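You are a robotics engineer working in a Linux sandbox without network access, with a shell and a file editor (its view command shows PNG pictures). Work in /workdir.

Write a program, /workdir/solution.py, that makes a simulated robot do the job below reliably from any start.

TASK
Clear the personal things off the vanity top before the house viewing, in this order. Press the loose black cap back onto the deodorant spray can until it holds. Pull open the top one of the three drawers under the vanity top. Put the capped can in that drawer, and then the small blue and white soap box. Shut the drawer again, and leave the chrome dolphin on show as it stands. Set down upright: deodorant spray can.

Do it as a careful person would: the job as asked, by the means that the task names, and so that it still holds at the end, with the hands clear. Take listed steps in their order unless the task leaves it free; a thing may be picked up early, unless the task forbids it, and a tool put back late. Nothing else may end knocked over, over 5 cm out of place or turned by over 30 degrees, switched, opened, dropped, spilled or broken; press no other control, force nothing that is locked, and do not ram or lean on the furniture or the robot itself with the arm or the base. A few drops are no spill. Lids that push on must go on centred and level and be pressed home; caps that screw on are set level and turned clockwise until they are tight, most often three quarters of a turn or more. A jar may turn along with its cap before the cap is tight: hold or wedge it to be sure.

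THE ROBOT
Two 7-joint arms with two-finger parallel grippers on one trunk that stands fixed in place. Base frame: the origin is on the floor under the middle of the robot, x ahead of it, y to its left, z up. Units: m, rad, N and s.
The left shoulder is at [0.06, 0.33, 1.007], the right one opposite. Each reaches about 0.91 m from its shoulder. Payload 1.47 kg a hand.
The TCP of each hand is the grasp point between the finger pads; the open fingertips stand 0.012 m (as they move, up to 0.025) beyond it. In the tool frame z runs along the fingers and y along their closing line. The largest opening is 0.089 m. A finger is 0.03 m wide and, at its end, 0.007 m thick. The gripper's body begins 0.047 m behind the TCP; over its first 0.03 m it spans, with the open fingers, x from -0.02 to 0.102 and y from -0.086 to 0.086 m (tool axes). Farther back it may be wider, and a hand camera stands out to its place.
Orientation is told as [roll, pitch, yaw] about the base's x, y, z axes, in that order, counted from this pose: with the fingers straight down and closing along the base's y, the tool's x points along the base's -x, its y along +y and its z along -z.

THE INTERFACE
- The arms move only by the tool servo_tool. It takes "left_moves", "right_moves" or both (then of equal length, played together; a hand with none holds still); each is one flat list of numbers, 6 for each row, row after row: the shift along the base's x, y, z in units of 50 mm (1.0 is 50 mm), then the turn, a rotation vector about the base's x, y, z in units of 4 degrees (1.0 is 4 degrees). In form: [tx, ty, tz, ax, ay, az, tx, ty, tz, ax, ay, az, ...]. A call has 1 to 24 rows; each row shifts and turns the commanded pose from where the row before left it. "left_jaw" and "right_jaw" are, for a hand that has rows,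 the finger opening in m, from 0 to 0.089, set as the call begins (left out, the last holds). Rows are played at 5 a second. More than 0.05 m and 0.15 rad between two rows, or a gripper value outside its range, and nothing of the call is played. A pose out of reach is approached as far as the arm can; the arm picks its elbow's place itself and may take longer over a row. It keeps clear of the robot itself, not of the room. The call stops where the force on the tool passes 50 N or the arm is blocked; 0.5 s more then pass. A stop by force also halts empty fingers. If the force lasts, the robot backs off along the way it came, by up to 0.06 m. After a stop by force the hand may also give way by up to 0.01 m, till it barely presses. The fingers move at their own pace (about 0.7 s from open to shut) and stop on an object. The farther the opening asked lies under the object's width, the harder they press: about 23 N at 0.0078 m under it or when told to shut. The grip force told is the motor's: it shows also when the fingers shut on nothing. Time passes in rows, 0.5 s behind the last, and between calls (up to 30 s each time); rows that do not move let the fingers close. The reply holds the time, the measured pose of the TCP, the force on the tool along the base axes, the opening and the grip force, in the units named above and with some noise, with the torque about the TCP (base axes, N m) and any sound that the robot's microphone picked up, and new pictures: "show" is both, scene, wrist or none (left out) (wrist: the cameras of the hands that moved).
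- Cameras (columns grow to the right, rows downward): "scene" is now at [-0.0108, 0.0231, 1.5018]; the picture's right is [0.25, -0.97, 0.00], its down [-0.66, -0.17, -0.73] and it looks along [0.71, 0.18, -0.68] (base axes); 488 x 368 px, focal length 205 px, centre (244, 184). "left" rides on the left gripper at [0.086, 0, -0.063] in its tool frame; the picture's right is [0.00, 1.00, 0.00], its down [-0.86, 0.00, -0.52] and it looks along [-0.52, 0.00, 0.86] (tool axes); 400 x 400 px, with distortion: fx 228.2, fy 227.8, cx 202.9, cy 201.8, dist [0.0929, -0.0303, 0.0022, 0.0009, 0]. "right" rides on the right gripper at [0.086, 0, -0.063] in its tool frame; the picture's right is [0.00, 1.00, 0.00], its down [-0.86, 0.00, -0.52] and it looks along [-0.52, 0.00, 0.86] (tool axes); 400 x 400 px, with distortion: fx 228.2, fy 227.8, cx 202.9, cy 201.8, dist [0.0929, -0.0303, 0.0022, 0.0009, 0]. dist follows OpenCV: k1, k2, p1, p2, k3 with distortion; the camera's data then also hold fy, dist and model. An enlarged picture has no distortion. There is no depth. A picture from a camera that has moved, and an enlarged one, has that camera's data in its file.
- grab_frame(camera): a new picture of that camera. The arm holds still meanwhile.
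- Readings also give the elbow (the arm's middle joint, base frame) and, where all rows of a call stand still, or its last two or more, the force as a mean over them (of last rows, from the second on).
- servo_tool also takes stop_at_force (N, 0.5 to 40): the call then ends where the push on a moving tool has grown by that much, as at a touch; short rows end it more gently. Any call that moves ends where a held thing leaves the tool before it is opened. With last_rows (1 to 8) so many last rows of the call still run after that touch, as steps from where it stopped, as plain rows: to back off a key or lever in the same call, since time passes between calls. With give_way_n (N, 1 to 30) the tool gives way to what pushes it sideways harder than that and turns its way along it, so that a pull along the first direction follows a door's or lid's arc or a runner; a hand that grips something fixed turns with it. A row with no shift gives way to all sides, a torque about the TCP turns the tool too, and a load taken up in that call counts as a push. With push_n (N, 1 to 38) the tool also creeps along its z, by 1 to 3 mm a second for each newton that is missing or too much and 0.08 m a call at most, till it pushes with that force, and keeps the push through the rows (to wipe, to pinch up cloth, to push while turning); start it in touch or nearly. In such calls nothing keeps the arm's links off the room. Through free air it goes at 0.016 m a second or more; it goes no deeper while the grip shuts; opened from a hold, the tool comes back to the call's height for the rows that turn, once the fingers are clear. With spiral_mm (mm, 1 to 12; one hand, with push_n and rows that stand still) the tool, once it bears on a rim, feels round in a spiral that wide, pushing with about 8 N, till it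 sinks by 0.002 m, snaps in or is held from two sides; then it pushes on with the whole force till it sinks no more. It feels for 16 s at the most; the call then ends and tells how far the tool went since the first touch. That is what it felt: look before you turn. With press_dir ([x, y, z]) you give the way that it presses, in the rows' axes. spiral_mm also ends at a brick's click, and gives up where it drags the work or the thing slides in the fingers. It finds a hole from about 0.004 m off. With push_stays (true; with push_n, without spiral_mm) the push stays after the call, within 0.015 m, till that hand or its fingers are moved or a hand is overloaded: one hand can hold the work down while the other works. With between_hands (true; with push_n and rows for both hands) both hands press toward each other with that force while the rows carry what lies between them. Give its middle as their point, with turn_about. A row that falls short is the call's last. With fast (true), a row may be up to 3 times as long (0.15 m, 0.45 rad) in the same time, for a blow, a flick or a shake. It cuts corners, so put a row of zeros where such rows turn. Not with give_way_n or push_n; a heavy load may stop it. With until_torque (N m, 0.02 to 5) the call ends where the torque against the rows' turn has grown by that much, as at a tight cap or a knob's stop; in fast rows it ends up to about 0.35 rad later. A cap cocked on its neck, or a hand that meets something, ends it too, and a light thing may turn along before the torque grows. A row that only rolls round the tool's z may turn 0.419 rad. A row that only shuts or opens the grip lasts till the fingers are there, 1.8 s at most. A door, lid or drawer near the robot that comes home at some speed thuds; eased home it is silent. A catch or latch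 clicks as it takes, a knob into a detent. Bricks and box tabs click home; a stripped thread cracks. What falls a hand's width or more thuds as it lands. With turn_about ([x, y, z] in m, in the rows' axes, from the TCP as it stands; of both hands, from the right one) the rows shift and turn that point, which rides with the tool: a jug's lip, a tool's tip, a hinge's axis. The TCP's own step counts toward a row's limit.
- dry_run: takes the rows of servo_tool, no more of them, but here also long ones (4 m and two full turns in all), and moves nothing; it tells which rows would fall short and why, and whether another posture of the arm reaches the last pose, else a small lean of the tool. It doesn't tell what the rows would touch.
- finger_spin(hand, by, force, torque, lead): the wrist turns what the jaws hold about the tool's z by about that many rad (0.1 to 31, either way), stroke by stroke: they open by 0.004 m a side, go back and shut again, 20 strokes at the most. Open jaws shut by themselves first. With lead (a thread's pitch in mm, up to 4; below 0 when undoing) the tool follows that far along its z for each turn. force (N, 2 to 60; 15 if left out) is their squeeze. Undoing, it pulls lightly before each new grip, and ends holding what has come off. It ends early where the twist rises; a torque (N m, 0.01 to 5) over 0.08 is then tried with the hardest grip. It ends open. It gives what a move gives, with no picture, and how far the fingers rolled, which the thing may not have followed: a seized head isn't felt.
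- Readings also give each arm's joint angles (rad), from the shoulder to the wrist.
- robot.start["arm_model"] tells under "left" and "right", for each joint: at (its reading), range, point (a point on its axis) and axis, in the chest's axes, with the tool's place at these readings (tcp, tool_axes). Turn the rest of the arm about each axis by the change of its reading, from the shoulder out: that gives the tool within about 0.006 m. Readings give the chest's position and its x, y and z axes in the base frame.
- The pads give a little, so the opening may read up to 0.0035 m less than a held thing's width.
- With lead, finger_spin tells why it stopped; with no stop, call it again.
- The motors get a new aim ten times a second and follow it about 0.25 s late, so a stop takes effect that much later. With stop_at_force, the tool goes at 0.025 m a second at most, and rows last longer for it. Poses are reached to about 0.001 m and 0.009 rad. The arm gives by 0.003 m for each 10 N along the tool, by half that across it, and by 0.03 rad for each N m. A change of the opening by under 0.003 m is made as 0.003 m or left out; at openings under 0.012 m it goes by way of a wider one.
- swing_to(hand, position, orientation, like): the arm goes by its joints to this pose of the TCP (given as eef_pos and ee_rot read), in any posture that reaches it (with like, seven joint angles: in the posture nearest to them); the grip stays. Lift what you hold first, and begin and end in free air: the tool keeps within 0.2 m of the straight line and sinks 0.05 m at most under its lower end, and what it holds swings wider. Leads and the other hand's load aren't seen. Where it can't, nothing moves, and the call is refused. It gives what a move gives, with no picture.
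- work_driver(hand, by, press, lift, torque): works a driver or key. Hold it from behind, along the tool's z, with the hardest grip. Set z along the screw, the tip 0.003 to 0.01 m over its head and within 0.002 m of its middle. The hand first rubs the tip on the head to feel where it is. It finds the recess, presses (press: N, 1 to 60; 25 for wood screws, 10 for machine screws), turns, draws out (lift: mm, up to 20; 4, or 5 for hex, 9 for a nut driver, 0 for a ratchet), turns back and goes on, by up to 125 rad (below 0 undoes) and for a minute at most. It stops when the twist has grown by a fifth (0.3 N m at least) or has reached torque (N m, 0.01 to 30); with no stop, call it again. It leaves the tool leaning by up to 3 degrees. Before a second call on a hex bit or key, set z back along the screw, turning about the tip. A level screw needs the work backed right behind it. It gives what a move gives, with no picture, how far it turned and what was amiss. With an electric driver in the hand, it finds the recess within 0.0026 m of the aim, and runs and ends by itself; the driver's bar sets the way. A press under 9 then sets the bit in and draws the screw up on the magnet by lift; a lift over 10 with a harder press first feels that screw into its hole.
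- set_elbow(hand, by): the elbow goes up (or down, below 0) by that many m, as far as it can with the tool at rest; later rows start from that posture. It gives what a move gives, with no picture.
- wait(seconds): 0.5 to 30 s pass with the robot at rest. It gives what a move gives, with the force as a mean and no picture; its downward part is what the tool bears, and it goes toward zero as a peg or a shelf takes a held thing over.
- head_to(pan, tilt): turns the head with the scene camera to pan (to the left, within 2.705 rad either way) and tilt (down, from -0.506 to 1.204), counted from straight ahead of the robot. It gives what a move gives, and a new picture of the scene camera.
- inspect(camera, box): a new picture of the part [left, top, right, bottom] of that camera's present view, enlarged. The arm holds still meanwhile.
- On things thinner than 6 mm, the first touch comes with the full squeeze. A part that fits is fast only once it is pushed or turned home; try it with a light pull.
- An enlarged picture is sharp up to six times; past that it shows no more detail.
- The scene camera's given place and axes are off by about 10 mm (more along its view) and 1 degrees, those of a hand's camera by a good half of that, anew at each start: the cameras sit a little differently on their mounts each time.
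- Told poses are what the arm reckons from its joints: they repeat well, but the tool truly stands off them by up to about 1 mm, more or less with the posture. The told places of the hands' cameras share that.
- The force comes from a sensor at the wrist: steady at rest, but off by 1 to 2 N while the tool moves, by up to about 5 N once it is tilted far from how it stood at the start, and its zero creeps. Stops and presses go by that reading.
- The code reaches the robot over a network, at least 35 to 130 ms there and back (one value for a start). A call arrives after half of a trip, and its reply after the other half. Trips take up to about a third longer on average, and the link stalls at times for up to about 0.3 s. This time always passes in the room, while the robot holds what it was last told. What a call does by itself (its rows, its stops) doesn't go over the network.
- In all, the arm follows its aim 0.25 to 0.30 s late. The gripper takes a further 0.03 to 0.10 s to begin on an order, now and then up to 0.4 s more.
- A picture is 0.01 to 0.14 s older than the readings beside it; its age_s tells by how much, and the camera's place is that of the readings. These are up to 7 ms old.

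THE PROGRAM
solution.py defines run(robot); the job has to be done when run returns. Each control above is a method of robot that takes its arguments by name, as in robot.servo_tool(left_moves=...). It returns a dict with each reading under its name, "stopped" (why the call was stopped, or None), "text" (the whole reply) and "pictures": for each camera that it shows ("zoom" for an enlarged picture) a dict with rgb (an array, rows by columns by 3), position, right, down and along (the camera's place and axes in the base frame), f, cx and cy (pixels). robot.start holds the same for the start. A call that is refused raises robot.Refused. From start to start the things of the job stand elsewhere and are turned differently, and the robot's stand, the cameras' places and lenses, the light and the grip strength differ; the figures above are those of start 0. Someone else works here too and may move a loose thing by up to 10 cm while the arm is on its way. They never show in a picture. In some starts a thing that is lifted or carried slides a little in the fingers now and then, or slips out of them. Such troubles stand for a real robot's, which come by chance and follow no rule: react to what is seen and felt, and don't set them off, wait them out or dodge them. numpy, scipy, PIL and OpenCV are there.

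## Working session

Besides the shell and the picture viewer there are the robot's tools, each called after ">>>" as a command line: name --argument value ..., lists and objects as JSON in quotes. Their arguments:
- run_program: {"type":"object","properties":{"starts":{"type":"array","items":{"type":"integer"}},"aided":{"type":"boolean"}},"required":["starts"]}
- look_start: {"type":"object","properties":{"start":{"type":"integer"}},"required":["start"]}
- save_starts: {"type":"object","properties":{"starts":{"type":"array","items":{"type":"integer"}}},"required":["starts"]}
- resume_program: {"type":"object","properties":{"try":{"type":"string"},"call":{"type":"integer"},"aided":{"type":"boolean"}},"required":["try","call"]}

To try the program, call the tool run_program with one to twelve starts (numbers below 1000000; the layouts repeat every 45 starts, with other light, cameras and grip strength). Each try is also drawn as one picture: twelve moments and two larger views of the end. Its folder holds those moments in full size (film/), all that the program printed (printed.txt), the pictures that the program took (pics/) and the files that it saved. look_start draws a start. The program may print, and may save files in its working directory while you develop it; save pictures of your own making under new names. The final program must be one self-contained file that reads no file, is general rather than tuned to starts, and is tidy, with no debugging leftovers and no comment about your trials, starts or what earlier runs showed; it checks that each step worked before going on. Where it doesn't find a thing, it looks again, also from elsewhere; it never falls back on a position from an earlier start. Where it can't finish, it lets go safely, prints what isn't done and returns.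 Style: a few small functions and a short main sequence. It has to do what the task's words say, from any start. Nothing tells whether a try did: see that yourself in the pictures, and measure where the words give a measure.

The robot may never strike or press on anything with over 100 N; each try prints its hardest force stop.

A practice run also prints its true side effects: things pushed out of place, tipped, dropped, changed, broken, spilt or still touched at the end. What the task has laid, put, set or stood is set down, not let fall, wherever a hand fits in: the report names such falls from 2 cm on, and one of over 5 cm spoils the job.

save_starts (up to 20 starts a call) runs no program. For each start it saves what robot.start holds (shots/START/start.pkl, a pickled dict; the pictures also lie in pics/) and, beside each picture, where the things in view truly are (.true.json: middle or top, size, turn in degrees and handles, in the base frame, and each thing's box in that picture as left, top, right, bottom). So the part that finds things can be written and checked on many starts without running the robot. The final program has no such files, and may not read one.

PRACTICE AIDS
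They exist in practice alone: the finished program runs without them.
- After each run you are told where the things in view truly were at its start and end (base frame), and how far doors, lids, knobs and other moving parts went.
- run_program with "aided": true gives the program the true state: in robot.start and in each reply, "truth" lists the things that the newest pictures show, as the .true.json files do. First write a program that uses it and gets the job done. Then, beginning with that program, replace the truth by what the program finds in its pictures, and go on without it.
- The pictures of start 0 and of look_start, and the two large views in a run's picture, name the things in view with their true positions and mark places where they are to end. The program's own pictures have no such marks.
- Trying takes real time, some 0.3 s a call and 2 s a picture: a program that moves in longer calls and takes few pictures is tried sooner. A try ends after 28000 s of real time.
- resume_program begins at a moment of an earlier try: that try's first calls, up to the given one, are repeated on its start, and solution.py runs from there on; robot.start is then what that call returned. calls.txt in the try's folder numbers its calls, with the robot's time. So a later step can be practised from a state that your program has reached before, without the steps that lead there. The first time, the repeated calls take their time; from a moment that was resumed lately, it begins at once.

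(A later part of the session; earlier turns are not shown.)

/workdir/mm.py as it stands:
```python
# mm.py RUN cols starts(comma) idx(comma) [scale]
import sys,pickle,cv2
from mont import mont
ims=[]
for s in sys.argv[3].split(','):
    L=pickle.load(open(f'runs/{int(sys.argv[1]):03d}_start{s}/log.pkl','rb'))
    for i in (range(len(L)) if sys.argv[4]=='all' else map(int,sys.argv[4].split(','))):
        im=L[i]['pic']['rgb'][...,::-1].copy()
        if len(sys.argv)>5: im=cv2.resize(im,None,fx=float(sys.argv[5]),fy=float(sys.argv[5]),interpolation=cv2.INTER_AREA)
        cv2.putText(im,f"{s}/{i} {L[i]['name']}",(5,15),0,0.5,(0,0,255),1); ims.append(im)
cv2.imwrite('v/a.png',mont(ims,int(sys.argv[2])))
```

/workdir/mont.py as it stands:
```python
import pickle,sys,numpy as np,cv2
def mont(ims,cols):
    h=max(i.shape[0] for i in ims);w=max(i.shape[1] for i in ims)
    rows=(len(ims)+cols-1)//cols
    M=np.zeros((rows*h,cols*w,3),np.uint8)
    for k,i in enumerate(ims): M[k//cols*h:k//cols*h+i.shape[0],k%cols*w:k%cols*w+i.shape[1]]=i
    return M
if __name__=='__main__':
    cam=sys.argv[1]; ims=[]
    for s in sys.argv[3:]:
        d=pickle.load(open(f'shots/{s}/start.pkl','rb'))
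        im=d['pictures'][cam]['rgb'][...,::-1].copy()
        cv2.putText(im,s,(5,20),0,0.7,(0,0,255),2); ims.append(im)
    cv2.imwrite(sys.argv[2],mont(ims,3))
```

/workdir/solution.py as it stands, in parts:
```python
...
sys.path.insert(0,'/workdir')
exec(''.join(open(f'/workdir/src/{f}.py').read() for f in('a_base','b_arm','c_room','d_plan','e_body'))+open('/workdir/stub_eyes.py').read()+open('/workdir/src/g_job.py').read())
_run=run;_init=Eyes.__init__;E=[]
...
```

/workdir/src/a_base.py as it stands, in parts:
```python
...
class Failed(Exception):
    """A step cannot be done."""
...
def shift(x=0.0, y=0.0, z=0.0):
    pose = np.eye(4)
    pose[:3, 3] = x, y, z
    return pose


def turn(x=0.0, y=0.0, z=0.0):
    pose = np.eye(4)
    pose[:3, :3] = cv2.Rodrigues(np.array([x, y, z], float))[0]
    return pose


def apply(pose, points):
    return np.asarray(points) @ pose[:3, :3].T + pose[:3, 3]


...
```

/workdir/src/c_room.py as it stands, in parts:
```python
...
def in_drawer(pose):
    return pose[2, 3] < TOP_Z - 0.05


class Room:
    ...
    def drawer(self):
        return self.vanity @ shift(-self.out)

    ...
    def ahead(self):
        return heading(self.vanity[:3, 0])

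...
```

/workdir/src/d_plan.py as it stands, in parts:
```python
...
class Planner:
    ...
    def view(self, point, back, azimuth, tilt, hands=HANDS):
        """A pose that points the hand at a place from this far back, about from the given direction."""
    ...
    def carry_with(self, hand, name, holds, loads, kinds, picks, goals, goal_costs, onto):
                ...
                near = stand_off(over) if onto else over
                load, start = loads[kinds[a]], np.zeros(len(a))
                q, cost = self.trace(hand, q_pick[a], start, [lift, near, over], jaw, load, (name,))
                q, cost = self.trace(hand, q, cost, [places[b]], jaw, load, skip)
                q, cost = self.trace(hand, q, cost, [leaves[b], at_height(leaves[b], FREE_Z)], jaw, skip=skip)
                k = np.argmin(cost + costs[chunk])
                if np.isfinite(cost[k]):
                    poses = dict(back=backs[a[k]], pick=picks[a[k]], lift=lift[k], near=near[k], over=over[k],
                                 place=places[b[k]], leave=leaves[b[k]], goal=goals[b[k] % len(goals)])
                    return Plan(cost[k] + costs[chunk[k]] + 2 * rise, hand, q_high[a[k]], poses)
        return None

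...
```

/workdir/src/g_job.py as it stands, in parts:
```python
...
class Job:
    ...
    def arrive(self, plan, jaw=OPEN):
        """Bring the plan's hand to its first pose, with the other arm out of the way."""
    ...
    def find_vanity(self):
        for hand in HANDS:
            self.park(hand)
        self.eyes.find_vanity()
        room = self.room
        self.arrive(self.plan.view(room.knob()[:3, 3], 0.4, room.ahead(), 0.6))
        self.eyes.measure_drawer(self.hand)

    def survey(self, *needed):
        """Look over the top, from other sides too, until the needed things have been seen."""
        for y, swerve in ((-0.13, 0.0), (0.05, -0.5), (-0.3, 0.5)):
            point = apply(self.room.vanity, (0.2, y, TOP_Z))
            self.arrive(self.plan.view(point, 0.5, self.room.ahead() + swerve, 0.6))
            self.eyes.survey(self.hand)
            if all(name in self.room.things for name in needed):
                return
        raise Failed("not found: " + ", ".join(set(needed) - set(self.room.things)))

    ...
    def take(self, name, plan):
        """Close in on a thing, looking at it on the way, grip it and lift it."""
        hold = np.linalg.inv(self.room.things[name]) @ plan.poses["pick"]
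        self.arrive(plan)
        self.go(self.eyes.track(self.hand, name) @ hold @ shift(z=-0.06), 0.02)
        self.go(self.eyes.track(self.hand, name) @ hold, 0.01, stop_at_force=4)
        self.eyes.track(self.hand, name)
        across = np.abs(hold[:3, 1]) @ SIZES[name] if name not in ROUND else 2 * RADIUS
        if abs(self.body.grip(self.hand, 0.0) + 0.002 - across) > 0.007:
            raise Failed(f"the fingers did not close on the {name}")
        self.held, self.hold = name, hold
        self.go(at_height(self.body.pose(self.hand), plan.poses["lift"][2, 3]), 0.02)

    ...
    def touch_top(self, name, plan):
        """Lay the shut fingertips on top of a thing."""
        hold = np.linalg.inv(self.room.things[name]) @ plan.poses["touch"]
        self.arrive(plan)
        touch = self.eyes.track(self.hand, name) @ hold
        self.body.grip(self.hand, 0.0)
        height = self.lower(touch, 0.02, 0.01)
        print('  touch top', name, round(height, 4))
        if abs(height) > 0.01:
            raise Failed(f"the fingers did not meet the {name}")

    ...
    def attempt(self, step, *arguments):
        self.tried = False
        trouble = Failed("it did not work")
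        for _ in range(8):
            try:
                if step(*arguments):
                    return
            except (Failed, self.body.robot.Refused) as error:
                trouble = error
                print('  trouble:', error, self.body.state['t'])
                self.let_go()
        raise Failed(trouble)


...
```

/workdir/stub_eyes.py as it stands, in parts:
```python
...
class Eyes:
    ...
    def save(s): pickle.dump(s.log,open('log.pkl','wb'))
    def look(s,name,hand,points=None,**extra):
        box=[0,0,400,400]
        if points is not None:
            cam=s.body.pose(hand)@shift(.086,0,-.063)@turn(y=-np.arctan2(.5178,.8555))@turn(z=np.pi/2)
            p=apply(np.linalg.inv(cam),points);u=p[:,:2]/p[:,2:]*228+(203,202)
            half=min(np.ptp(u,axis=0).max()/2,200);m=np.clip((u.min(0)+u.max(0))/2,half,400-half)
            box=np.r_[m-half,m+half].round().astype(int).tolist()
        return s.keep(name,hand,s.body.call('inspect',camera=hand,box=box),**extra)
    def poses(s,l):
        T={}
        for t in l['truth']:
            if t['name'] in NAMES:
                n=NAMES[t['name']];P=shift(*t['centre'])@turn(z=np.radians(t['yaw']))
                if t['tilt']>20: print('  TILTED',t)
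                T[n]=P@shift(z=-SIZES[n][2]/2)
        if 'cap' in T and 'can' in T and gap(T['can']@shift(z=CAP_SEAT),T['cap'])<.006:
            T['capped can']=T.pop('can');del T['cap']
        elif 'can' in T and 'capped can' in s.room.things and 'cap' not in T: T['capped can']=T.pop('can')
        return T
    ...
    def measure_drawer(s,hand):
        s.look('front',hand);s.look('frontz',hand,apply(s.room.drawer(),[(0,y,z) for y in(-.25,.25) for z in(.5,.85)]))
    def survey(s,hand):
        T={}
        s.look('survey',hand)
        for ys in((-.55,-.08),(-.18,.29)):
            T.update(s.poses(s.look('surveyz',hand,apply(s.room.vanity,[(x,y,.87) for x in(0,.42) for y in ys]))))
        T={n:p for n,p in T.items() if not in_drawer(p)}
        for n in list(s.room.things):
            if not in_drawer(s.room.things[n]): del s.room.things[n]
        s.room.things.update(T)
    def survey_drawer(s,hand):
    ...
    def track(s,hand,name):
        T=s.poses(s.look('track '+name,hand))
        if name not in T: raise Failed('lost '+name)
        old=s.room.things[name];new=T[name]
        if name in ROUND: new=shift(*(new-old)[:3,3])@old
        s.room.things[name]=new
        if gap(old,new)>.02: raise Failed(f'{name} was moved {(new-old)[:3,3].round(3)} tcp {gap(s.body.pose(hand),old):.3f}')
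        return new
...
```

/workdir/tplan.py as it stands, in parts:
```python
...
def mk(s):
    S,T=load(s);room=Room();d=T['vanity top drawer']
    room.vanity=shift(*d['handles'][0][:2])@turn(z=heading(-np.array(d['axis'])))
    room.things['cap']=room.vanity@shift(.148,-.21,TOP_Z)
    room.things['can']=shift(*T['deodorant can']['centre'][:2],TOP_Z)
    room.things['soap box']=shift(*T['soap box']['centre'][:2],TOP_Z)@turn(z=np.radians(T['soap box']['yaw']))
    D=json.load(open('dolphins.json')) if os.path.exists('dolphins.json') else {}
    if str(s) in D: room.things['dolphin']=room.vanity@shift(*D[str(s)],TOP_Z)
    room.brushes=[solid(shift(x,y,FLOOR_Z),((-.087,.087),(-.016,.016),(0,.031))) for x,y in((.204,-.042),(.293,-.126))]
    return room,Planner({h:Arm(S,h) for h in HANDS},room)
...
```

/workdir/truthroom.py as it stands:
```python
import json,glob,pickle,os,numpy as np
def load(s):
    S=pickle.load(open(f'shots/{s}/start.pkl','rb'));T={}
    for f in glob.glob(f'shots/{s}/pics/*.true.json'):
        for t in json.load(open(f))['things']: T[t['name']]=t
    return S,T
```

View /workdir/v/a.png

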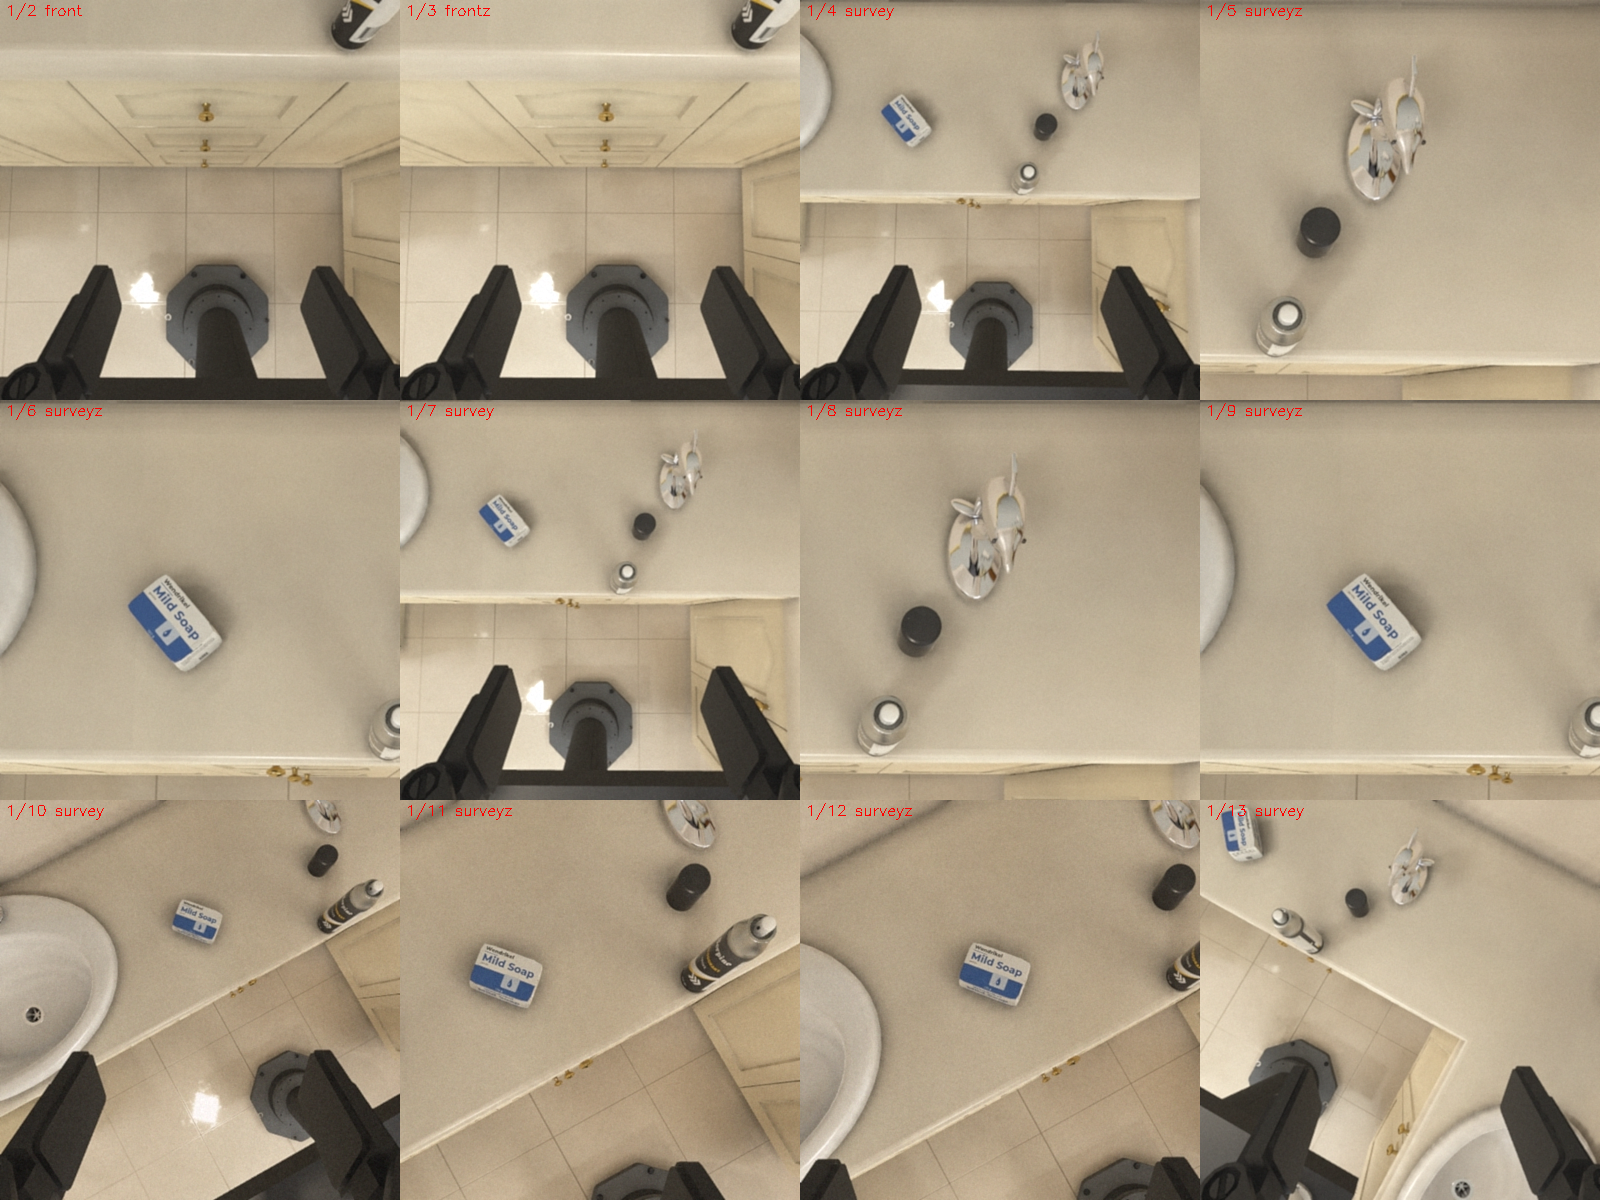

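```bash
cd /workdir && python - <<'EOF'
s=open('stub_eyes.py').read()
s=s.replace('''        for n in list(s.room.things):
            if not in_drawer(s.room.things[n]): del s.room.things[n]
        s.room.things.update(T)''','''        if not s.room.things: s.room.things['cap']=s.room.vanity@shift(.148,-.21,TOP_Z)
        s.room.things.update(T)''')
s=s.replace('''        if name not in T: raise Failed('lost '+name)''','''        if 'dolphin' in T: s.room.things['dolphin']=T['dolphin']
        if name not in T: raise Failed('lost '+name)''')
s=s.replace('''s.look('front',hand);s.look('frontz',hand,apply(s.room.drawer(),[(0,y,z) for y in(-.25,.25) for z in(.5,.85)]))''','''s.look('front',hand)''')
open('stub_eyes.py','w').write(s)
s=open('src/g_job.py').read()
s=s.replace("self.room.ahead() + swerve, 0.6)","self.room.ahead() + swerve, 0.85)").replace("room.ahead(), 0.6))","room.ahead(), 0.75))").replace('range(8)','range(5)')
open('src/g_job.py','w').write(s)
EOF
```

```text
(no output)
```

>>> run_program --starts '[1,4,3]' --aided true

```text
start 1: the program ran to its end; ended at 146 s after 98 calls; force stops 0; side effects: none; picture: runs/015_start1/film.png
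truly, at the start (base frame, m): deodorant can middle [0.66, -0.103, 0.927], turned 171.0 degrees; vanity top drawer middle [0.793, 0.06, 0.638], slid to 0.0 (shut 0.0, open 0.293); soap box middle [0.792, 0.146, 0.867], turned -139.0 degrees; window basin hot tap middle [0.405, -0.878, 0.919], turned to 0.0 degrees (shut 0.0, open 90.0)
truly, at the end (base frame, m): deodorant can middle [0.703, 0.241, 0.927], turned 164.0 degrees; vanity top drawer middle [0.793, 0.06, 0.638], slid to 0.0 (shut 0.0, open 0.293); soap box middle [0.792, 0.146, 0.867], turned -139.0 degrees
truly, parts that move: vanity top drawer slides from 0 (shut) to 293 (open) mm: 0 at the start, 0 to 0 on the way, 0 at the end; window basin hot tap turns from 0 (shut) to 90 (open) degrees: 0 at the start, 0 to 0 on the way, 0 at the end; side basin cold tap turns from 0 (shut) to 90 (open) degrees: 0 at the start, 0 to 0 on the way, 0 at the end
  trouble: stopped in row 2 (right hand): the force on the tool changed by as much as was asked; the commanded pose now lies on the row's line, as far along as the tool got 37.1
  held can [ 0.4 -0.3  0.2] [0]
  touch can 0.0006
  held cap [ 0.5 -0.3  1.3] [0]
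  trouble: a move fell short 119.5
  trouble: cap was moved [-0.128  0.376  0.   ] tcp 0.147 139.7
Traceback (most recent call last):
  File "solution.py", line 8, in run
    try: _run(robot)
         ~~~~^^^^^^^
  File "<string>", line 916, in run
  File "<string>", line 900, in attempt
  File "<string>", line 854, in cap_can
  File "<string>", line 815, in bring_near
  File "<string>", line 786, in bring
  File "<string>", line 773, in take
AttributeError: 'NoneType' object has no attribute 'poses'

start 4: the program ran to its end; ended at 113 s after 72 calls; force stops 0; side effects: none; picture: runs/015_start4/film.png
truly, at the start (base frame, m): deodorant can middle [0.815, 0.103, 0.927], turned -84.0 degrees; vanity top drawer middle [0.693, 0.06, 0.638], slid to 0.0 (shut 0.0, open 0.293); soap box middle [0.597, 0.109, 0.867], turned -15.0 degrees; lid middle [0.68, -0.15, 0.871], turned 180.0 degrees
truly, at the end (base frame, m): deodorant can middle [0.815, 0.103, 0.927], turned -84.0 degrees; vanity top drawer middle [0.693, 0.06, 0.638], slid to 0.0 (shut 0.0, open 0.293); soap box middle [0.597, 0.109, 0.867], turned -15.0 degrees
truly, parts that move: vanity top drawer slides from 0 (shut) to 293 (open) mm: 0 at the start, 0 to 0 on the way, 0 at the end; window basin hot tap turns from 0 (shut) to 90 (open) degrees: 0 at the start, 0 to 0 on the way, 0 at the end; side basin cold tap turns from 0 (shut) to 90 (open) degrees: 0 at the start, 0 to 0 on the way, 0 at the end; side basin hot tap turns from 0 (shut) to 90 (open) degrees: 0 at the start, 0 to 0 on the way, 0 at the end
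  held cap [ 0.7 -0.1  0.7] [0]
  trouble: a move fell short 59.8
  TILTED {'name': 'lid', 'centre': [0.803, 0.108, 1.001], 'size': [0.048, 0.048, 0.043], 'yaw': 166.0, 'tilt': 25, 'foot_top_z': [0.97, 1.032]}
  trouble: cap was moved [0.123 0.258 0.13 ] tcp 0.155 95.1
Traceback (most recent call last):
  File "solution.py", line 8, in run
    try: _run(robot)
         ~~~~^^^^^^^
  File "<string>", line 916, in run
  File "<string>", line 900, in attempt
  File "<string>", line 854, in cap_can
  File "<string>", line 815, in bring_near
  File "<string>", line 786, in bring
  File "<string>", line 773, in take
AttributeError: 'NoneType' object has no attribute 'poses'

start 3: the program ran to its end; ended at 118 s after 89 calls; force stops 0; side effects: deodorant/cap on the floor; picture: runs/015_start3/film.png
truly, at the start (base frame, m): deodorant can middle [0.676, -0.093, 0.927], turned -56.0 degrees; vanity top drawer middle [0.743, 0.01, 0.638], slid to 0.0 (shut 0.0, open 0.293); soap box middle [0.907, 0.03, 0.867], turned 88.0 degrees
truly, at the end (base frame, m): deodorant can middle [0.676, -0.093, 0.927], turned -56.0 degrees; vanity top drawer middle [0.743, 0.01, 0.638], slid to 0.0 (shut 0.0, open 0.293); soap box middle [0.907, 0.03, 0.867], turned 88.0 degrees; chrome dolphin middle [0.821, -0.424, 0.918], turned 180.0 degrees
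truly, parts that move: vanity top drawer slides from 0 (shut) to 293 (open) mm: 0 at the start, 0 to 0 on the way, 0 at the end
  trouble: a thing slipped out of the fingers 41.7
  TILTED {'name': 'lid', 'centre': [0.802, -0.137, 0.871], 'size': [0.048, 0.048, 0.043], 'yaw': 61.0, 'tilt': 180, 'foot_top_z': [0.85, 0.893]}
  trouble: cap was moved [0.072 0.063 0.   ] tcp 0.159 52.9
  TILTED {'name': 'lid', 'centre': [0.802, -0.137, 0.871], 'size': [0.048, 0.048, 0.043], 'yaw': 61.0, 'tilt': 180, 'foot_top_z': [0.85, 0.893]}
  TILTED {'name': 'lid', 'centre': [0.802, -0.137, 0.871], 'size': [0.048, 0.048, 0.043], 'yaw': 61.0, 'tilt': 180, 'foot_top_z': [0.85, 0.893]}
  TILTED {'name': 'lid', 'centre': [0.802, -0.137, 0.871], 'size': [0.048, 0.048, 0.043], 'yaw': 61.0, 'tilt': 180, 'foot_top_z': [0.85, 0.893]}
  TILTED {'name': 'lid', 'centre': [0.638, -0.172, 1.051], 'size': [0.048, 0.048, 0.043], 'yaw': 65.0, 'tilt': 180, 'foot_top_z': [1.03, 1.073]}
  held cap [1.  0.6 1.5] [180]
  TILTED {'name': 'lid', 'centre': [0.638, -0.172, 1.051], 'size': [0.048, 0.048, 0.043], 'yaw': 65.0, 'tilt': 180, 'foot_top_z': [1.03, 1.073]}
  trouble: a move fell short 82.7
  trouble: lost cap 101.0
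  trouble: lost cap 115.4
Not done (lost cap): cap the can, open the drawer, put the can in, put the soap box in, shut the drawer
```

```bash
cd /workdir; sed -n 20,60p runs/015_start3/calls.txt | cut -c1-260; python - <<'EOF'
import pickle,numpy as np
L=pickle.load(open('/workdir/runs/015_start4/log.pkl','rb'))
for l in L[:14]: print(l['name'],l['cam'],l['state']['t'],l['state'].get(l['cam']+'_eef_pos'),l['state'].get(l['cam']+'_ee_rot'),l['state'].get(l['cam']+'_joint angles'))
EOF
```

```text
20 31.0 s swing_to
21 32.6 s servo_tool
22 32.6 s inspect
23 34.2 s servo_tool
24 34.3 s inspect
25 37.5 s servo_tool
26 37.5 s inspect
27 39.1 s servo_tool
28 41.7 s servo_tool
29 42.9 s servo_tool
30 44.9 s swing_to
31 46.7 s swing_to
32 47.7 s servo_tool
33 47.8 s inspect
34 47.8 s inspect
35 47.9 s inspect
36 51.4 s swing_to
37 52.9 s servo_tool
38 53.0 s inspect
39 54.4 s servo_tool
40 55.8 s servo_tool
41 57.9 s swing_to
42 59.7 s swing_to
43 60.7 s servo_tool
44 60.7 s inspect
45 60.8 s inspect
46 60.9 s inspect
47 63.4 s swing_to
48 65.4 s swing_to
49 66.9 s servo_tool
50 67.0 s inspect
51 68.5 s servo_tool
52 68.6 s inspect
53 71.8 s servo_tool
54 71.9 s inspect
55 73.9 s servo_tool
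56 76.9 s servo_tool
57 78.8 s servo_tool
58 78.9 s inspect
59 79.0 s inspect
60 82.7 s servo_tool
wide scene 13.8 None None None
K scene 13.8 None None None
front right 23.7 [0.2599, 0.0592, 0.9725] [-0.003, 0.751, -3.14] [1.45, -0.19, -0.037, 2.374, -0.908, 1.037, 1.929]
survey right 28.0 [0.3564, -0.0698, 1.1799] [0.002, 0.85, -3.134] [1.1, -0.654, -0.005, 2.29, -0.812, 1.171, 1.288]
surveyz right 28.0 [0.3564, -0.0698, 1.1799] [0.002, 0.85, -3.134] [1.1, -0.654, -0.005, 2.29, -0.812, 1.171, 1.288]
surveyz right 28.0 [0.3564, -0.0698, 1.1799] [0.002, 0.85, -3.134] [1.1, -0.654, -0.005, 2.29, -0.812, 1.171, 1.288]
track cap left 43.8 [0.6198, -0.0911, 0.9831] [-0.003, 0.7, 2.354] [0.483, 0.394, 0.175, 1.792, 0.14, 0.271, -0.286]
track cap left 45.5 [0.6534, -0.1235, 0.928] [0.009, 0.702, 2.361] [0.518, 0.62, 0.155, 1.609, 0.11, 0.227, -0.269]
track cap left 48.8 [0.6792, -0.1494, 0.8829] [-0.002, 0.696, 2.356] [0.564, 0.813, 0.12, 1.412, 0.084, 0.23, -0.244]
held cap left 56.4 [0.734, 0.1384, 1.0636] [0.002, 0.702, 2.721] [0.234, 0.312, 0.031, 1.665, 0.208, 0.48, -0.311]
track can left 56.4 [0.734, 0.1384, 1.0636] [0.002, 0.702, 2.721] [0.234, 0.312, 0.031, 1.665, 0.208, 0.48, -0.311]
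survey right 78.8 [0.3565, -0.0703, 1.1798] [0.002, 0.85, -3.14] [1.096, -0.651, -0.002, 2.286, -0.81, 1.175, 1.292]
surveyz right 78.8 [0.3565, -0.0703, 1.1798] [0.002, 0.85, -3.14] [1.096, -0.651, -0.002, 2.286, -0.81, 1.175, 1.292]
surveyz right 78.8 [0.3565, -0.0703, 1.1798] [0.002, 0.85, -3.14] [1.096, -0.651, -0.002, 2.286, -0.81, 1.175, 1.292]
```

View /workdir/runs/015_start4/film.png

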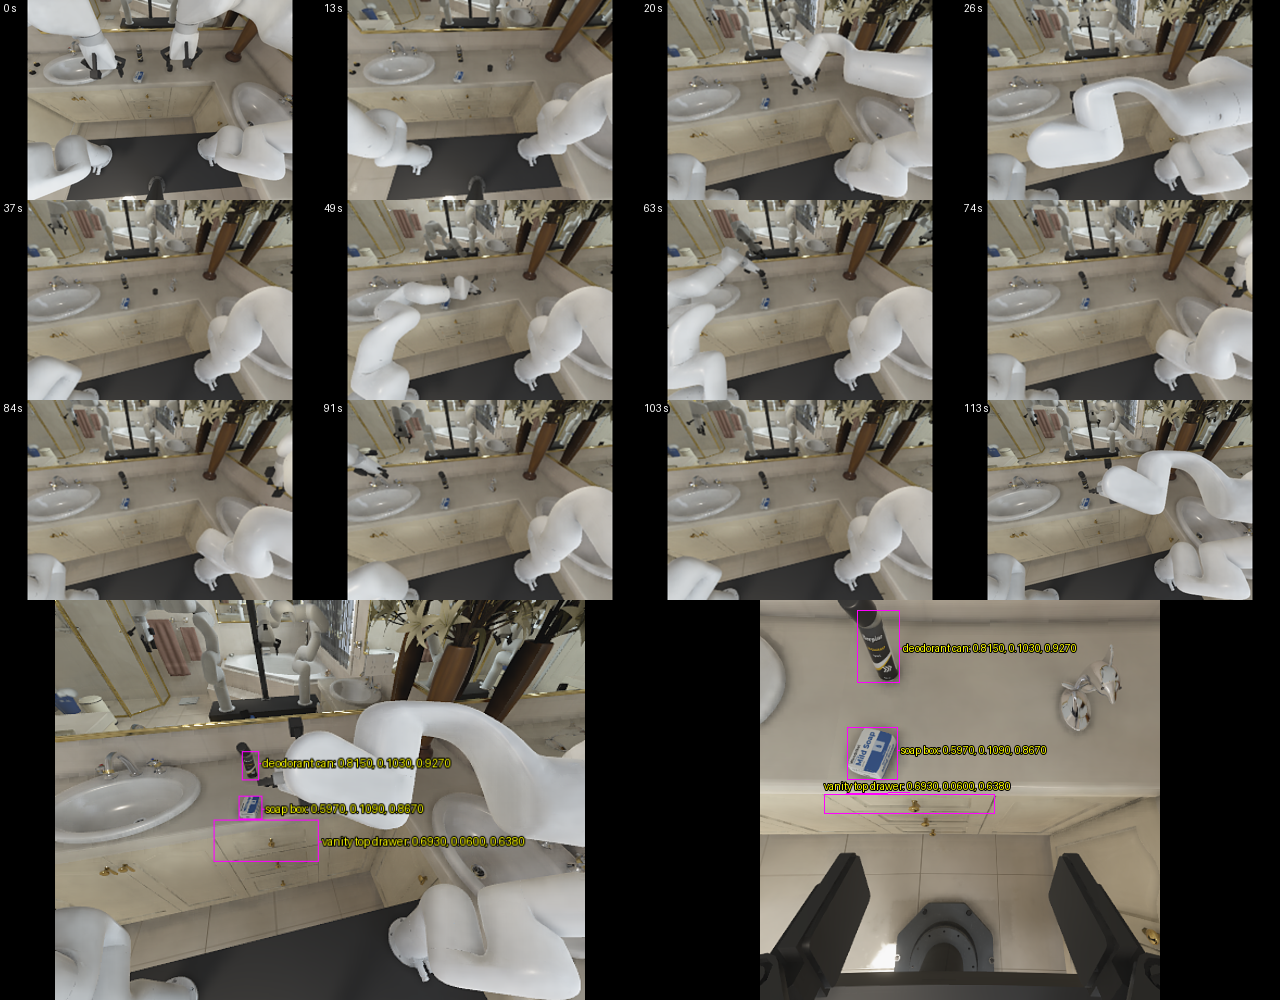

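```bash
cd /workdir && python - <<'EOF'
s=open('src/d_plan.py').read()
s=s.replace("leave=leaves[b[k]], goal=goals[b[k] % len(goals)])","leave=leaves[b[k]],\n                                 goal=places[b[k]] @ np.linalg.inv(picks[a[k]]) @ self.room.things[name])")
open('src/d_plan.py','w').write(s)
EOF
python mm.py 15 4 3 2,3,6,7,8,9,10,12,16,17,18,19
```

```text
(no output)
```

View /workdir/v/a.png

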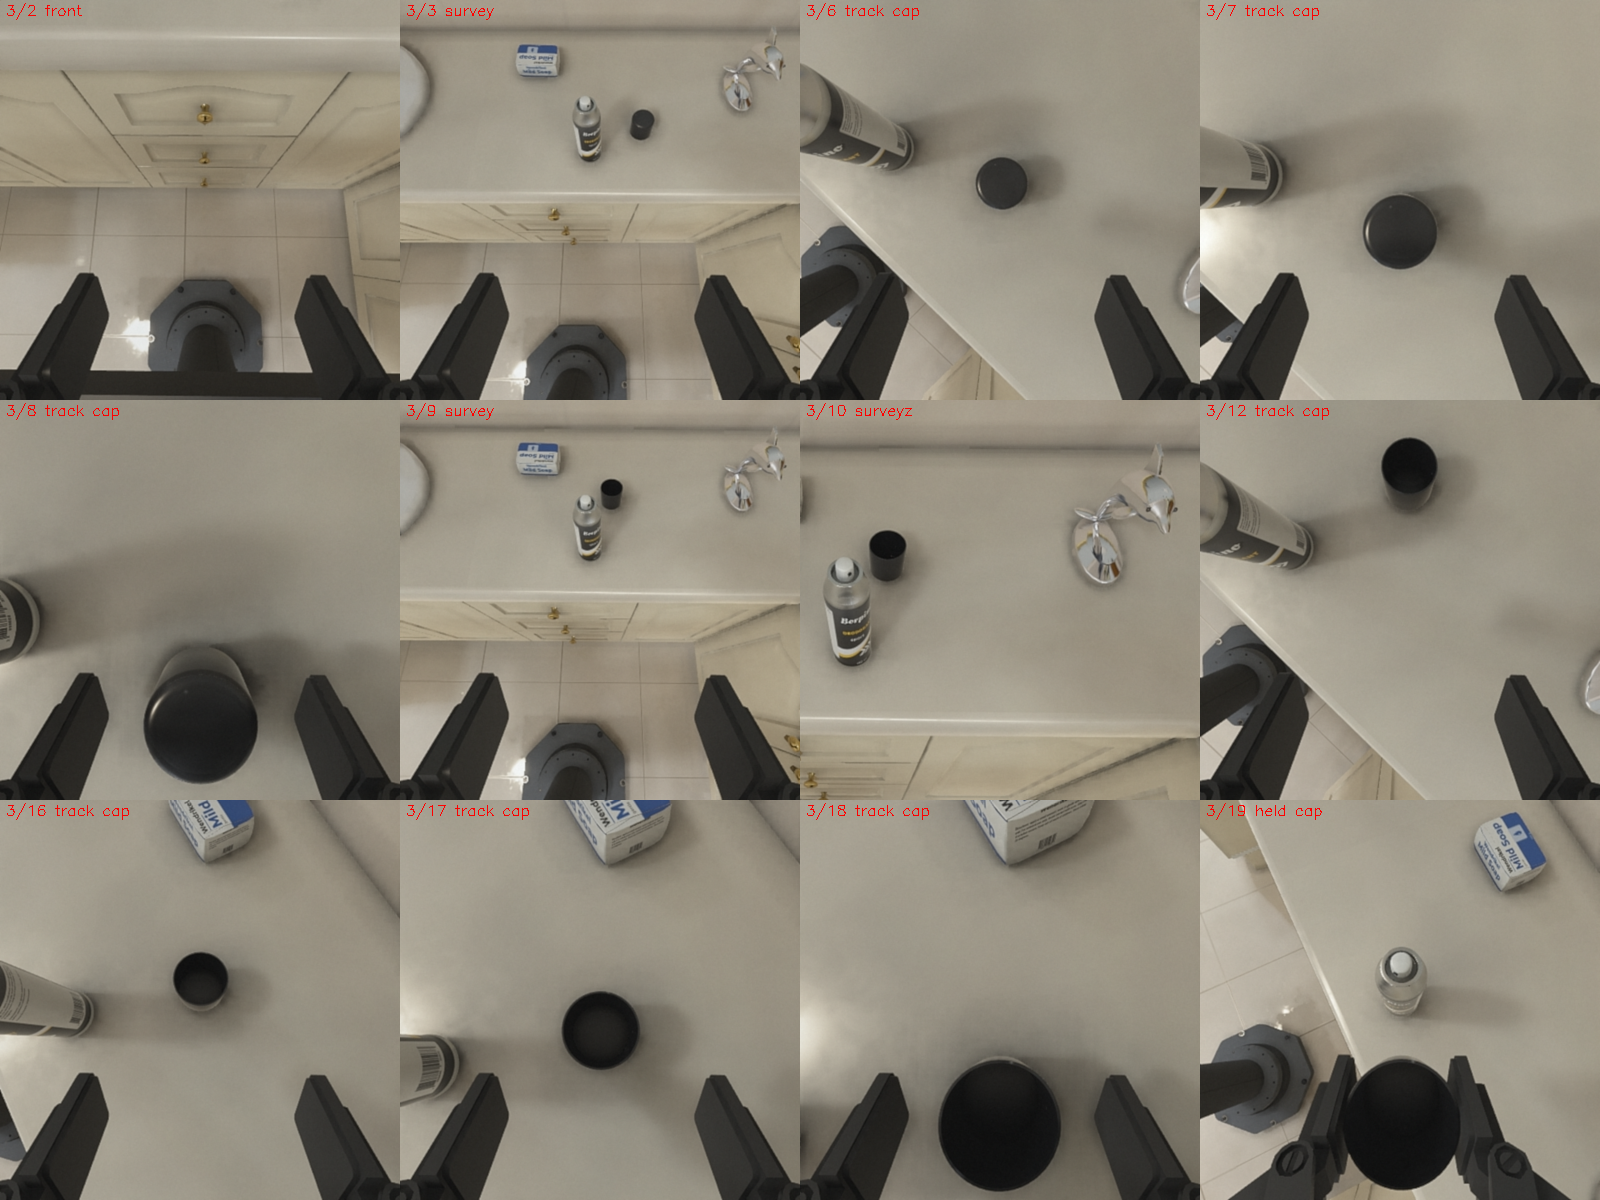

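```bash
cd /workdir && cp solution.py aided_main.py && cat > solution.py <<'EOF'
import sys,time,traceback
sys.path.insert(0,'/workdir')
exec(''.join(open(f'/workdir/src/{f}.py').read() for f in('a_base','b_arm','c_room','d_plan','e_body'))+open('/workdir/stub_eyes.py').read()+open('/workdir/src/g_job.py').read())
def run(robot):
    j=Job(robot)
    try:
        j.find_vanity();j.survey()
        j.arrive(j.plan.view(apply(j.room.vanity,(.24,-.36,.95)),.25,j.room.ahead(),.75))
        T=j.eyes.poses(j.eyes.look('dolphin',j.hand))
        print('D',(np.linalg.inv(j.room.vanity)@T['dolphin'])[:2,3].round(3).tolist() if 'dolphin' in T else None)
    except Exception: traceback.print_exc(file=sys.stdout)
    j.eyes.save()
EOF
```

```text
(no output)
```

>>> run_program --starts '[0,1,2,4,5,6,7,8,9,10,11,12]' --aided true

```text
start 0: the program ran to its end; ended at 34 s after 22 calls; force stops 0; side effects: none; picture: runs/016_start0/film.png
truly, at the start (base frame, m): deodorant can middle [0.84, -0.035, 0.927], turned 92.0 degrees; vanity top drawer middle [0.793, 0.06, 0.638], slid to 0.0 (shut 0.0, open 0.293); soap box middle [0.851, 0.136, 0.867], turned 96.0 degrees
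truly, at the end (base frame, m): deodorant can middle [0.84, -0.035, 0.927], turned 92.0 degrees; vanity top drawer middle [0.793, 0.06, 0.638], slid to 0.0 (shut 0.0, open 0.293); soap box middle [0.851, 0.136, 0.867], turned 96.0 degrees; lid middle [0.78, -0.15, 0.871], turned 180.0 degrees; chrome dolphin middle [0.973, -0.32, 0.918], turned 180.0 degrees
truly, parts that move: vanity top drawer slides from 0 (shut) to 293 (open) mm: 0 at the start, 0 to 0 on the way, 0 at the end
D [0.341, -0.38]

start 1: the program ran to its end; ended at 30 s after 21 calls; force stops 0; side effects: none; picture: runs/016_start1/film.png
truly, at the start (base frame, m): deodorant can middle [0.66, -0.103, 0.927], turned 171.0 degrees; vanity top drawer middle [0.793, 0.06, 0.638], slid to 0.0 (shut 0.0, open 0.293); soap box middle [0.792, 0.146, 0.867], turned -139.0 degrees; window basin hot tap middle [0.405, -0.878, 0.919], turned to 0.0 degrees (shut 0.0, open 90.0)
truly, at the end (base frame, m): deodorant can middle [0.66, -0.103, 0.927], turned 171.0 degrees; vanity top drawer middle [0.793, 0.06, 0.638], slid to 0.0 (shut 0.0, open 0.293); soap box middle [0.792, 0.146, 0.867], turned -139.0 degrees; chrome dolphin middle [0.871, -0.22, 0.918], turned 180.0 degrees; lid middle [0.78, -0.15, 0.871], turned 180.0 degrees
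truly, parts that move: vanity top drawer slides from 0 (shut) to 293 (open) mm: 0 at the start, 0 to 0 on the way, 0 at the end; window basin hot tap turns from 0 (shut) to 90 (open) degrees: 0 at the start, 0 to 0 on the way, 0 at the end
D [0.239, -0.28]

start 2: the program ran to its end; ended at 30 s after 22 calls; force stops 0; side effects: none; picture: runs/016_start2/film.png
truly, at the start (base frame, m): deodorant can middle [0.731, -0.236, 0.927], turned -169.0 degrees; vanity top drawer middle [0.743, 0.06, 0.638], slid to 0.0 (shut 0.0, open 0.293); soap box middle [0.874, 0.07, 0.867], turned -134.0 degrees; window basin hot tap middle [0.355, -0.878, 0.919], turned to 0.0 degrees (shut 0.0, open 90.0)
truly, at the end (base frame, m): deodorant can middle [0.731, -0.236, 0.927], turned -169.0 degrees; vanity top drawer middle [0.743, 0.06, 0.638], slid to 0.0 (shut 0.0, open 0.293); soap box middle [0.874, 0.07, 0.867], turned -134.0 degrees; chrome dolphin middle [0.821, -0.4, 0.918], turned -180.0 degrees; lid middle [0.73, -0.15, 0.871], turned 180.0 degrees
truly, parts that move: vanity top drawer slides from 0 (shut) to 293 (open) mm: 0 at the start, 0 to 0 on the way, 0 at the end; window basin hot tap turns from 0 (shut) to 90 (open) degrees: 0 at the start, 0 to 0 on the way, 0 at the end
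D [0.24, -0.46]

start 4: the program ran to its end; ended at 32 s after 23 calls; force stops 0; side effects: none; picture: runs/016_start4/film.png
truly, at the start (base frame, m): deodorant can middle [0.815, 0.103, 0.927], turned -84.0 degrees; vanity top drawer middle [0.693, 0.06, 0.638], slid to 0.0 (shut 0.0, open 0.293); soap box middle [0.597, 0.109, 0.867], turned -15.0 degrees; lid middle [0.68, -0.15, 0.871], turned 180.0 degrees
truly, at the end (base frame, m): deodorant can middle [0.815, 0.103, 0.927], turned -84.0 degrees; vanity top drawer middle [0.693, 0.06, 0.638], slid to 0.0 (shut 0.0, open 0.293); soap box middle [0.597, 0.109, 0.867], turned -15.0 degrees; chrome dolphin middle [0.707, -0.32, 0.918], turned 180.0 degrees; lid middle [0.68, -0.15, 0.871], turned 180.0 degrees
truly, parts that move: vanity top drawer slides from 0 (shut) to 293 (open) mm: 0 at the start, 0 to 0 on the way, 0 at the end; window basin hot tap turns from 0 (shut) to 90 (open) degrees: 0 at the start, 0 to 0 on the way, 0 at the end
D [0.175, -0.38]

start 5: the program ran to its end; ended at 37 s after 24 calls; force stops 0; side effects: none; picture: runs/016_start5/film.png
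truly, at the start (base frame, m): deodorant can middle [0.631, -0.075, 0.927], turned -88.0 degrees; vanity top drawer middle [0.693, 0.01, 0.638], slid to 0.0 (shut 0.0, open 0.293); soap box middle [0.644, 0.142, 0.867], turned 110.0 degrees
truly, at the end (base frame, m): deodorant can middle [0.631, -0.075, 0.927], turned -88.0 degrees; vanity top drawer middle [0.693, 0.01, 0.638], slid to 0.0 (shut 0.0, open 0.293); soap box middle [0.644, 0.142, 0.867], turned 110.0 degrees; chrome dolphin middle [0.771, -0.285, 0.918], turned 180.0 degrees; lid middle [0.68, -0.2, 0.871], turned 180.0 degrees
truly, parts that move: vanity top drawer slides from 0 (shut) to 293 (open) mm: 0 at the start, 0 to 0 on the way, 0 at the end
D [0.239, -0.295]

start 6: the program ran to its end; ended at 32 s after 22 calls; force stops 0; side effects: none; picture: runs/016_start6/film.png
truly, at the start (base frame, m): deodorant can middle [0.791, 0.012, 0.927], turned -43.0 degrees; vanity top drawer middle [0.743, 0.06, 0.638], slid to 0.0 (shut 0.0, open 0.293); soap box middle [0.772, 0.216, 0.867], turned 151.0 degrees
truly, at the end (base frame, m): deodorant can middle [0.791, 0.012, 0.927], turned -43.0 degrees; vanity top drawer middle [0.743, 0.06, 0.638], slid to 0.0 (shut 0.0, open 0.293); soap box middle [0.772, 0.216, 0.867], turned 151.0 degrees; chrome dolphin middle [0.821, -0.402, 0.918], turned 180.0 degrees; lid middle [0.73, -0.15, 0.871], turned 180.0 degrees
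truly, parts that move: vanity top drawer slides from 0 (shut) to 293 (open) mm: 0 at the start, 0 to 0 on the way, 0 at the end
D [0.239, -0.462]

start 7: the program ran to its end; ended at 35 s after 22 calls; force stops 0; side effects: none; picture: runs/016_start7/film.png
truly, at the start (base frame, m): deodorant can middle [0.826, 0.123, 0.927], turned 89.0 degrees; vanity top drawer middle [0.743, 0.06, 0.638], slid to 0.0 (shut 0.0, open 0.293); soap box middle [0.838, -0.048, 0.867], turned 163.0 degrees
truly, at the end (base frame, m): deodorant can middle [0.826, 0.123, 0.927], turned 89.0 degrees; vanity top drawer middle [0.743, 0.06, 0.638], slid to 0.0 (shut 0.0, open 0.293); soap box middle [0.838, -0.048, 0.867], turned 163.0 degrees; chrome dolphin middle [0.821, -0.387, 0.918], turned -180.0 degrees; lid middle [0.73, -0.15, 0.871], turned 180.0 degrees
truly, parts that move: vanity top drawer slides from 0 (shut) to 293 (open) mm: 0 at the start, 0 to 0 on the way, 0 at the end
D [0.24, -0.447]

start 8: the program ran to its end; ended at 42 s after 27 calls; force stops 0; side effects: none; picture: runs/016_start8/film.png
truly, at the start (base frame, m): deodorant can middle [0.869, -0.018, 0.927], turned -9.0 degrees; vanity top drawer middle [0.695, 0.214, 0.638], slid to 0.0 (shut 0.0, open 0.293); soap box middle [0.754, 0.293, 0.867], turned 116.0 degrees
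truly, at the end (base frame, m): deodorant can middle [0.869, -0.018, 0.927], turned -9.0 degrees; vanity top drawer middle [0.695, 0.214, 0.638], slid to 0.0 (shut 0.0, open 0.293); soap box middle [0.754, 0.293, 0.867], turned 116.0 degrees; lid middle [0.834, 0.057, 0.871], turned -135.0 degrees; chrome dolphin middle [1.07, -0.05, 0.918], turned -135.0 degrees
truly, parts that move: vanity top drawer slides from 0 (shut) to 293 (open) mm: 0 at the start, 0 to 0 on the way, 0 at the end; side basin cold tap turns from 0 (shut) to 90 (open) degrees: 0 at the start, 0 to 0 on the way, 0 at the end
D [0.24, -0.452]

start 9: the program ran to its end; ended at 31 s after 24 calls; force stops 0; side effects: none; picture: runs/016_start9/film.png
truly, at the start (base frame, m): deodorant can middle [0.564, -0.279, 0.927], turned -17.0 degrees; vanity top drawer middle [0.693, 0.01, 0.638], slid to 0.0 (shut 0.0, open 0.293); soap box middle [0.685, 0.013, 0.867], turned 97.0 degrees
truly, at the end (base frame, m): deodorant can middle [0.564, -0.279, 0.927], turned -17.0 degrees; vanity top drawer middle [0.693, 0.01, 0.638], slid to 0.0 (shut 0.0, open 0.293); soap box middle [0.685, 0.013, 0.867], turned 97.0 degrees; chrome dolphin middle [0.771, -0.429, 0.918], turned 180.0 degrees; lid middle [0.68, -0.2, 0.871], turned 180.0 degrees
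truly, parts that move: vanity top drawer slides from 0 (shut) to 293 (open) mm: 0 at the start, 0 to 0 on the way, 0 at the end; window basin hot tap turns from 0 (shut) to 90 (open) degrees: 0 at the start, 0 to 0 on the way, 0 at the end
D [0.239, -0.439]

start 10: the program ran to its end; ended at 35 s after 25 calls; force stops 0; side effects: none; picture: runs/016_start10/film.png
truly, at the start (base frame, m): deodorant can middle [0.804, 0.06, 0.927], turned 88.0 degrees; vanity top drawer middle [0.693, 0.01, 0.638], slid to 0.0 (shut 0.0, open 0.293); soap box middle [0.582, -0.093, 0.867], turned -61.0 degrees; lid middle [0.68, -0.2, 0.871], turned 180.0 degrees
truly, at the end (base frame, m): deodorant can middle [0.804, 0.06, 0.927], turned 88.0 degrees; vanity top drawer middle [0.693, 0.01, 0.638], slid to 0.0 (shut 0.0, open 0.293); soap box middle [0.582, -0.093, 0.867], turned -61.0 degrees; chrome dolphin middle [0.771, -0.427, 0.918], turned 180.0 degrees; lid middle [0.68, -0.2, 0.871], turned 180.0 degrees
truly, parts that move: vanity top drawer slides from 0 (shut) to 293 (open) mm: 0 at the start, 0 to 0 on the way, 0 at the end
D [0.239, -0.437]

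start 11: the program ran to its end; ended at 31 s after 22 calls; force stops 0; side effects: none; picture: runs/016_start11/film.png
truly, at the start (base frame, m): deodorant can middle [0.741, -0.25, 0.927], turned -6.0 degrees; vanity top drawer middle [0.743, 0.06, 0.638], slid to 0.0 (shut 0.0, open 0.293); soap box middle [0.822, 0.092, 0.867], turned -89.0 degrees; window basin hot tap middle [0.355, -0.878, 0.919], turned to 0.0 degrees (shut 0.0, open 90.0)
truly, at the end (base frame, m): deodorant can middle [0.741, -0.25, 0.927], turned -6.0 degrees; vanity top drawer middle [0.743, 0.06, 0.638], slid to 0.0 (shut 0.0, open 0.293); soap box middle [0.822, 0.092, 0.867], turned -89.0 degrees; chrome dolphin middle [0.821, -0.35, 0.918], turned 180.0 degrees; lid middle [0.73, -0.15, 0.871], turned 180.0 degrees
truly, parts that move: vanity top drawer slides from 0 (shut) to 293 (open) mm: 0 at the start, 0 to 0 on the way, 0 at the end; window basin hot tap turns from 0 (shut) to 90 (open) degrees: 0 at the start, 0 to 0 on the way, 0 at the end
D [0.239, -0.41]

start 12: the program ran to its end; ended at 31 s after 23 calls; force stops 0; side effects: none; picture: runs/016_start12/film.png
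truly, at the start (base frame, m): deodorant can middle [0.799, 0.049, 0.927], turned 42.0 degrees; vanity top drawer middle [0.693, 0.06, 0.638], slid to 0.0 (shut 0.0, open 0.293); soap box middle [0.829, 0.163, 0.867], turned 179.0 degrees; lid middle [0.68, -0.15, 0.871], turned 180.0 degrees
truly, at the end (base frame, m): deodorant can middle [0.799, 0.049, 0.927], turned 42.0 degrees; vanity top drawer middle [0.693, 0.06, 0.638], slid to 0.0 (shut 0.0, open 0.293); soap box middle [0.829, 0.163, 0.867], turned 179.0 degrees; chrome dolphin middle [0.771, -0.255, 0.918], turned -180.0 degrees; lid middle [0.68, -0.15, 0.871], turned 180.0 degrees
truly, parts that move: vanity top drawer slides from 0 (shut) to 293 (open) mm: 0 at the start, 0 to 0 on the way, 0 at the end; window basin hot tap turns from 0 (shut) to 90 (open) degrees: 0 at the start, 0 to 0 on the way, 0 at the end
D [0.24, -0.315]
```

```bash
cd /workdir && python - <<'EOF'
import glob,json,re
D={}
for f in glob.glob('runs/016_start*/printed.txt'):
    D[re.search(r'start(\d+)',f)[1]]=eval(open(f).read().split('D ')[1])
D['3']=[.239,-.434];D['14']=[.192,-.38];D['44']=[.24,-.459]
json.dump(D,open('dolphins.json','w'))
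from truthroom import *
json.dump([[load(int(s))[1]['deodorant can']['centre'],d] for s,d in D.items()],open('dolcan.json','w'))
s=open('stub_eyes.py').read()
s=s.replace('''        if not s.room.things: s.room.things['cap']=s.room.vanity@shift(.148,-.21,TOP_Z)
''','''        if not s.room.things:
            s.room.things['cap']=s.room.vanity@shift(.148,-.21,TOP_Z)
            import json
            for c,d in json.load(open('/workdir/dolcan.json')):
                if np.linalg.norm(T['can'][:2,3]-c[:2])<.003: s.room.things['dolphin']=s.room.vanity@shift(*d,TOP_Z)
''')
s=s.replace('''                if t['tilt']>20: print('  TILTED',t)
''','''                if t['tilt']>20 and l['name'][:5]=='track': print('  TILTED',t)
                if t['tilt']>160: P=shift(*t['centre'])@turn(y=np.pi)
''')
open('stub_eyes.py','w').write(s)
s=open('src/g_job.py').read()
s=s.replace('''        hold = np.linalg.inv(self.room.things[name]) @ plan.poses["pick"]
        self.arrive(plan)
''','''        self.arrive(plan)
        hold = np.linalg.inv(self.room.things[name]) @ plan.poses["pick"]
''').replace('''        hold = np.linalg.inv(self.room.things[name]) @ plan.poses["touch"]
        self.arrive(plan)
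''','''        self.arrive(plan)
        hold = np.linalg.inv(self.room.things[name]) @ plan.poses["touch"]
''')
open('src/g_job.py','w').write(s)
EOF
cp aided_main.py solution.py
```

```text
(no output)
```

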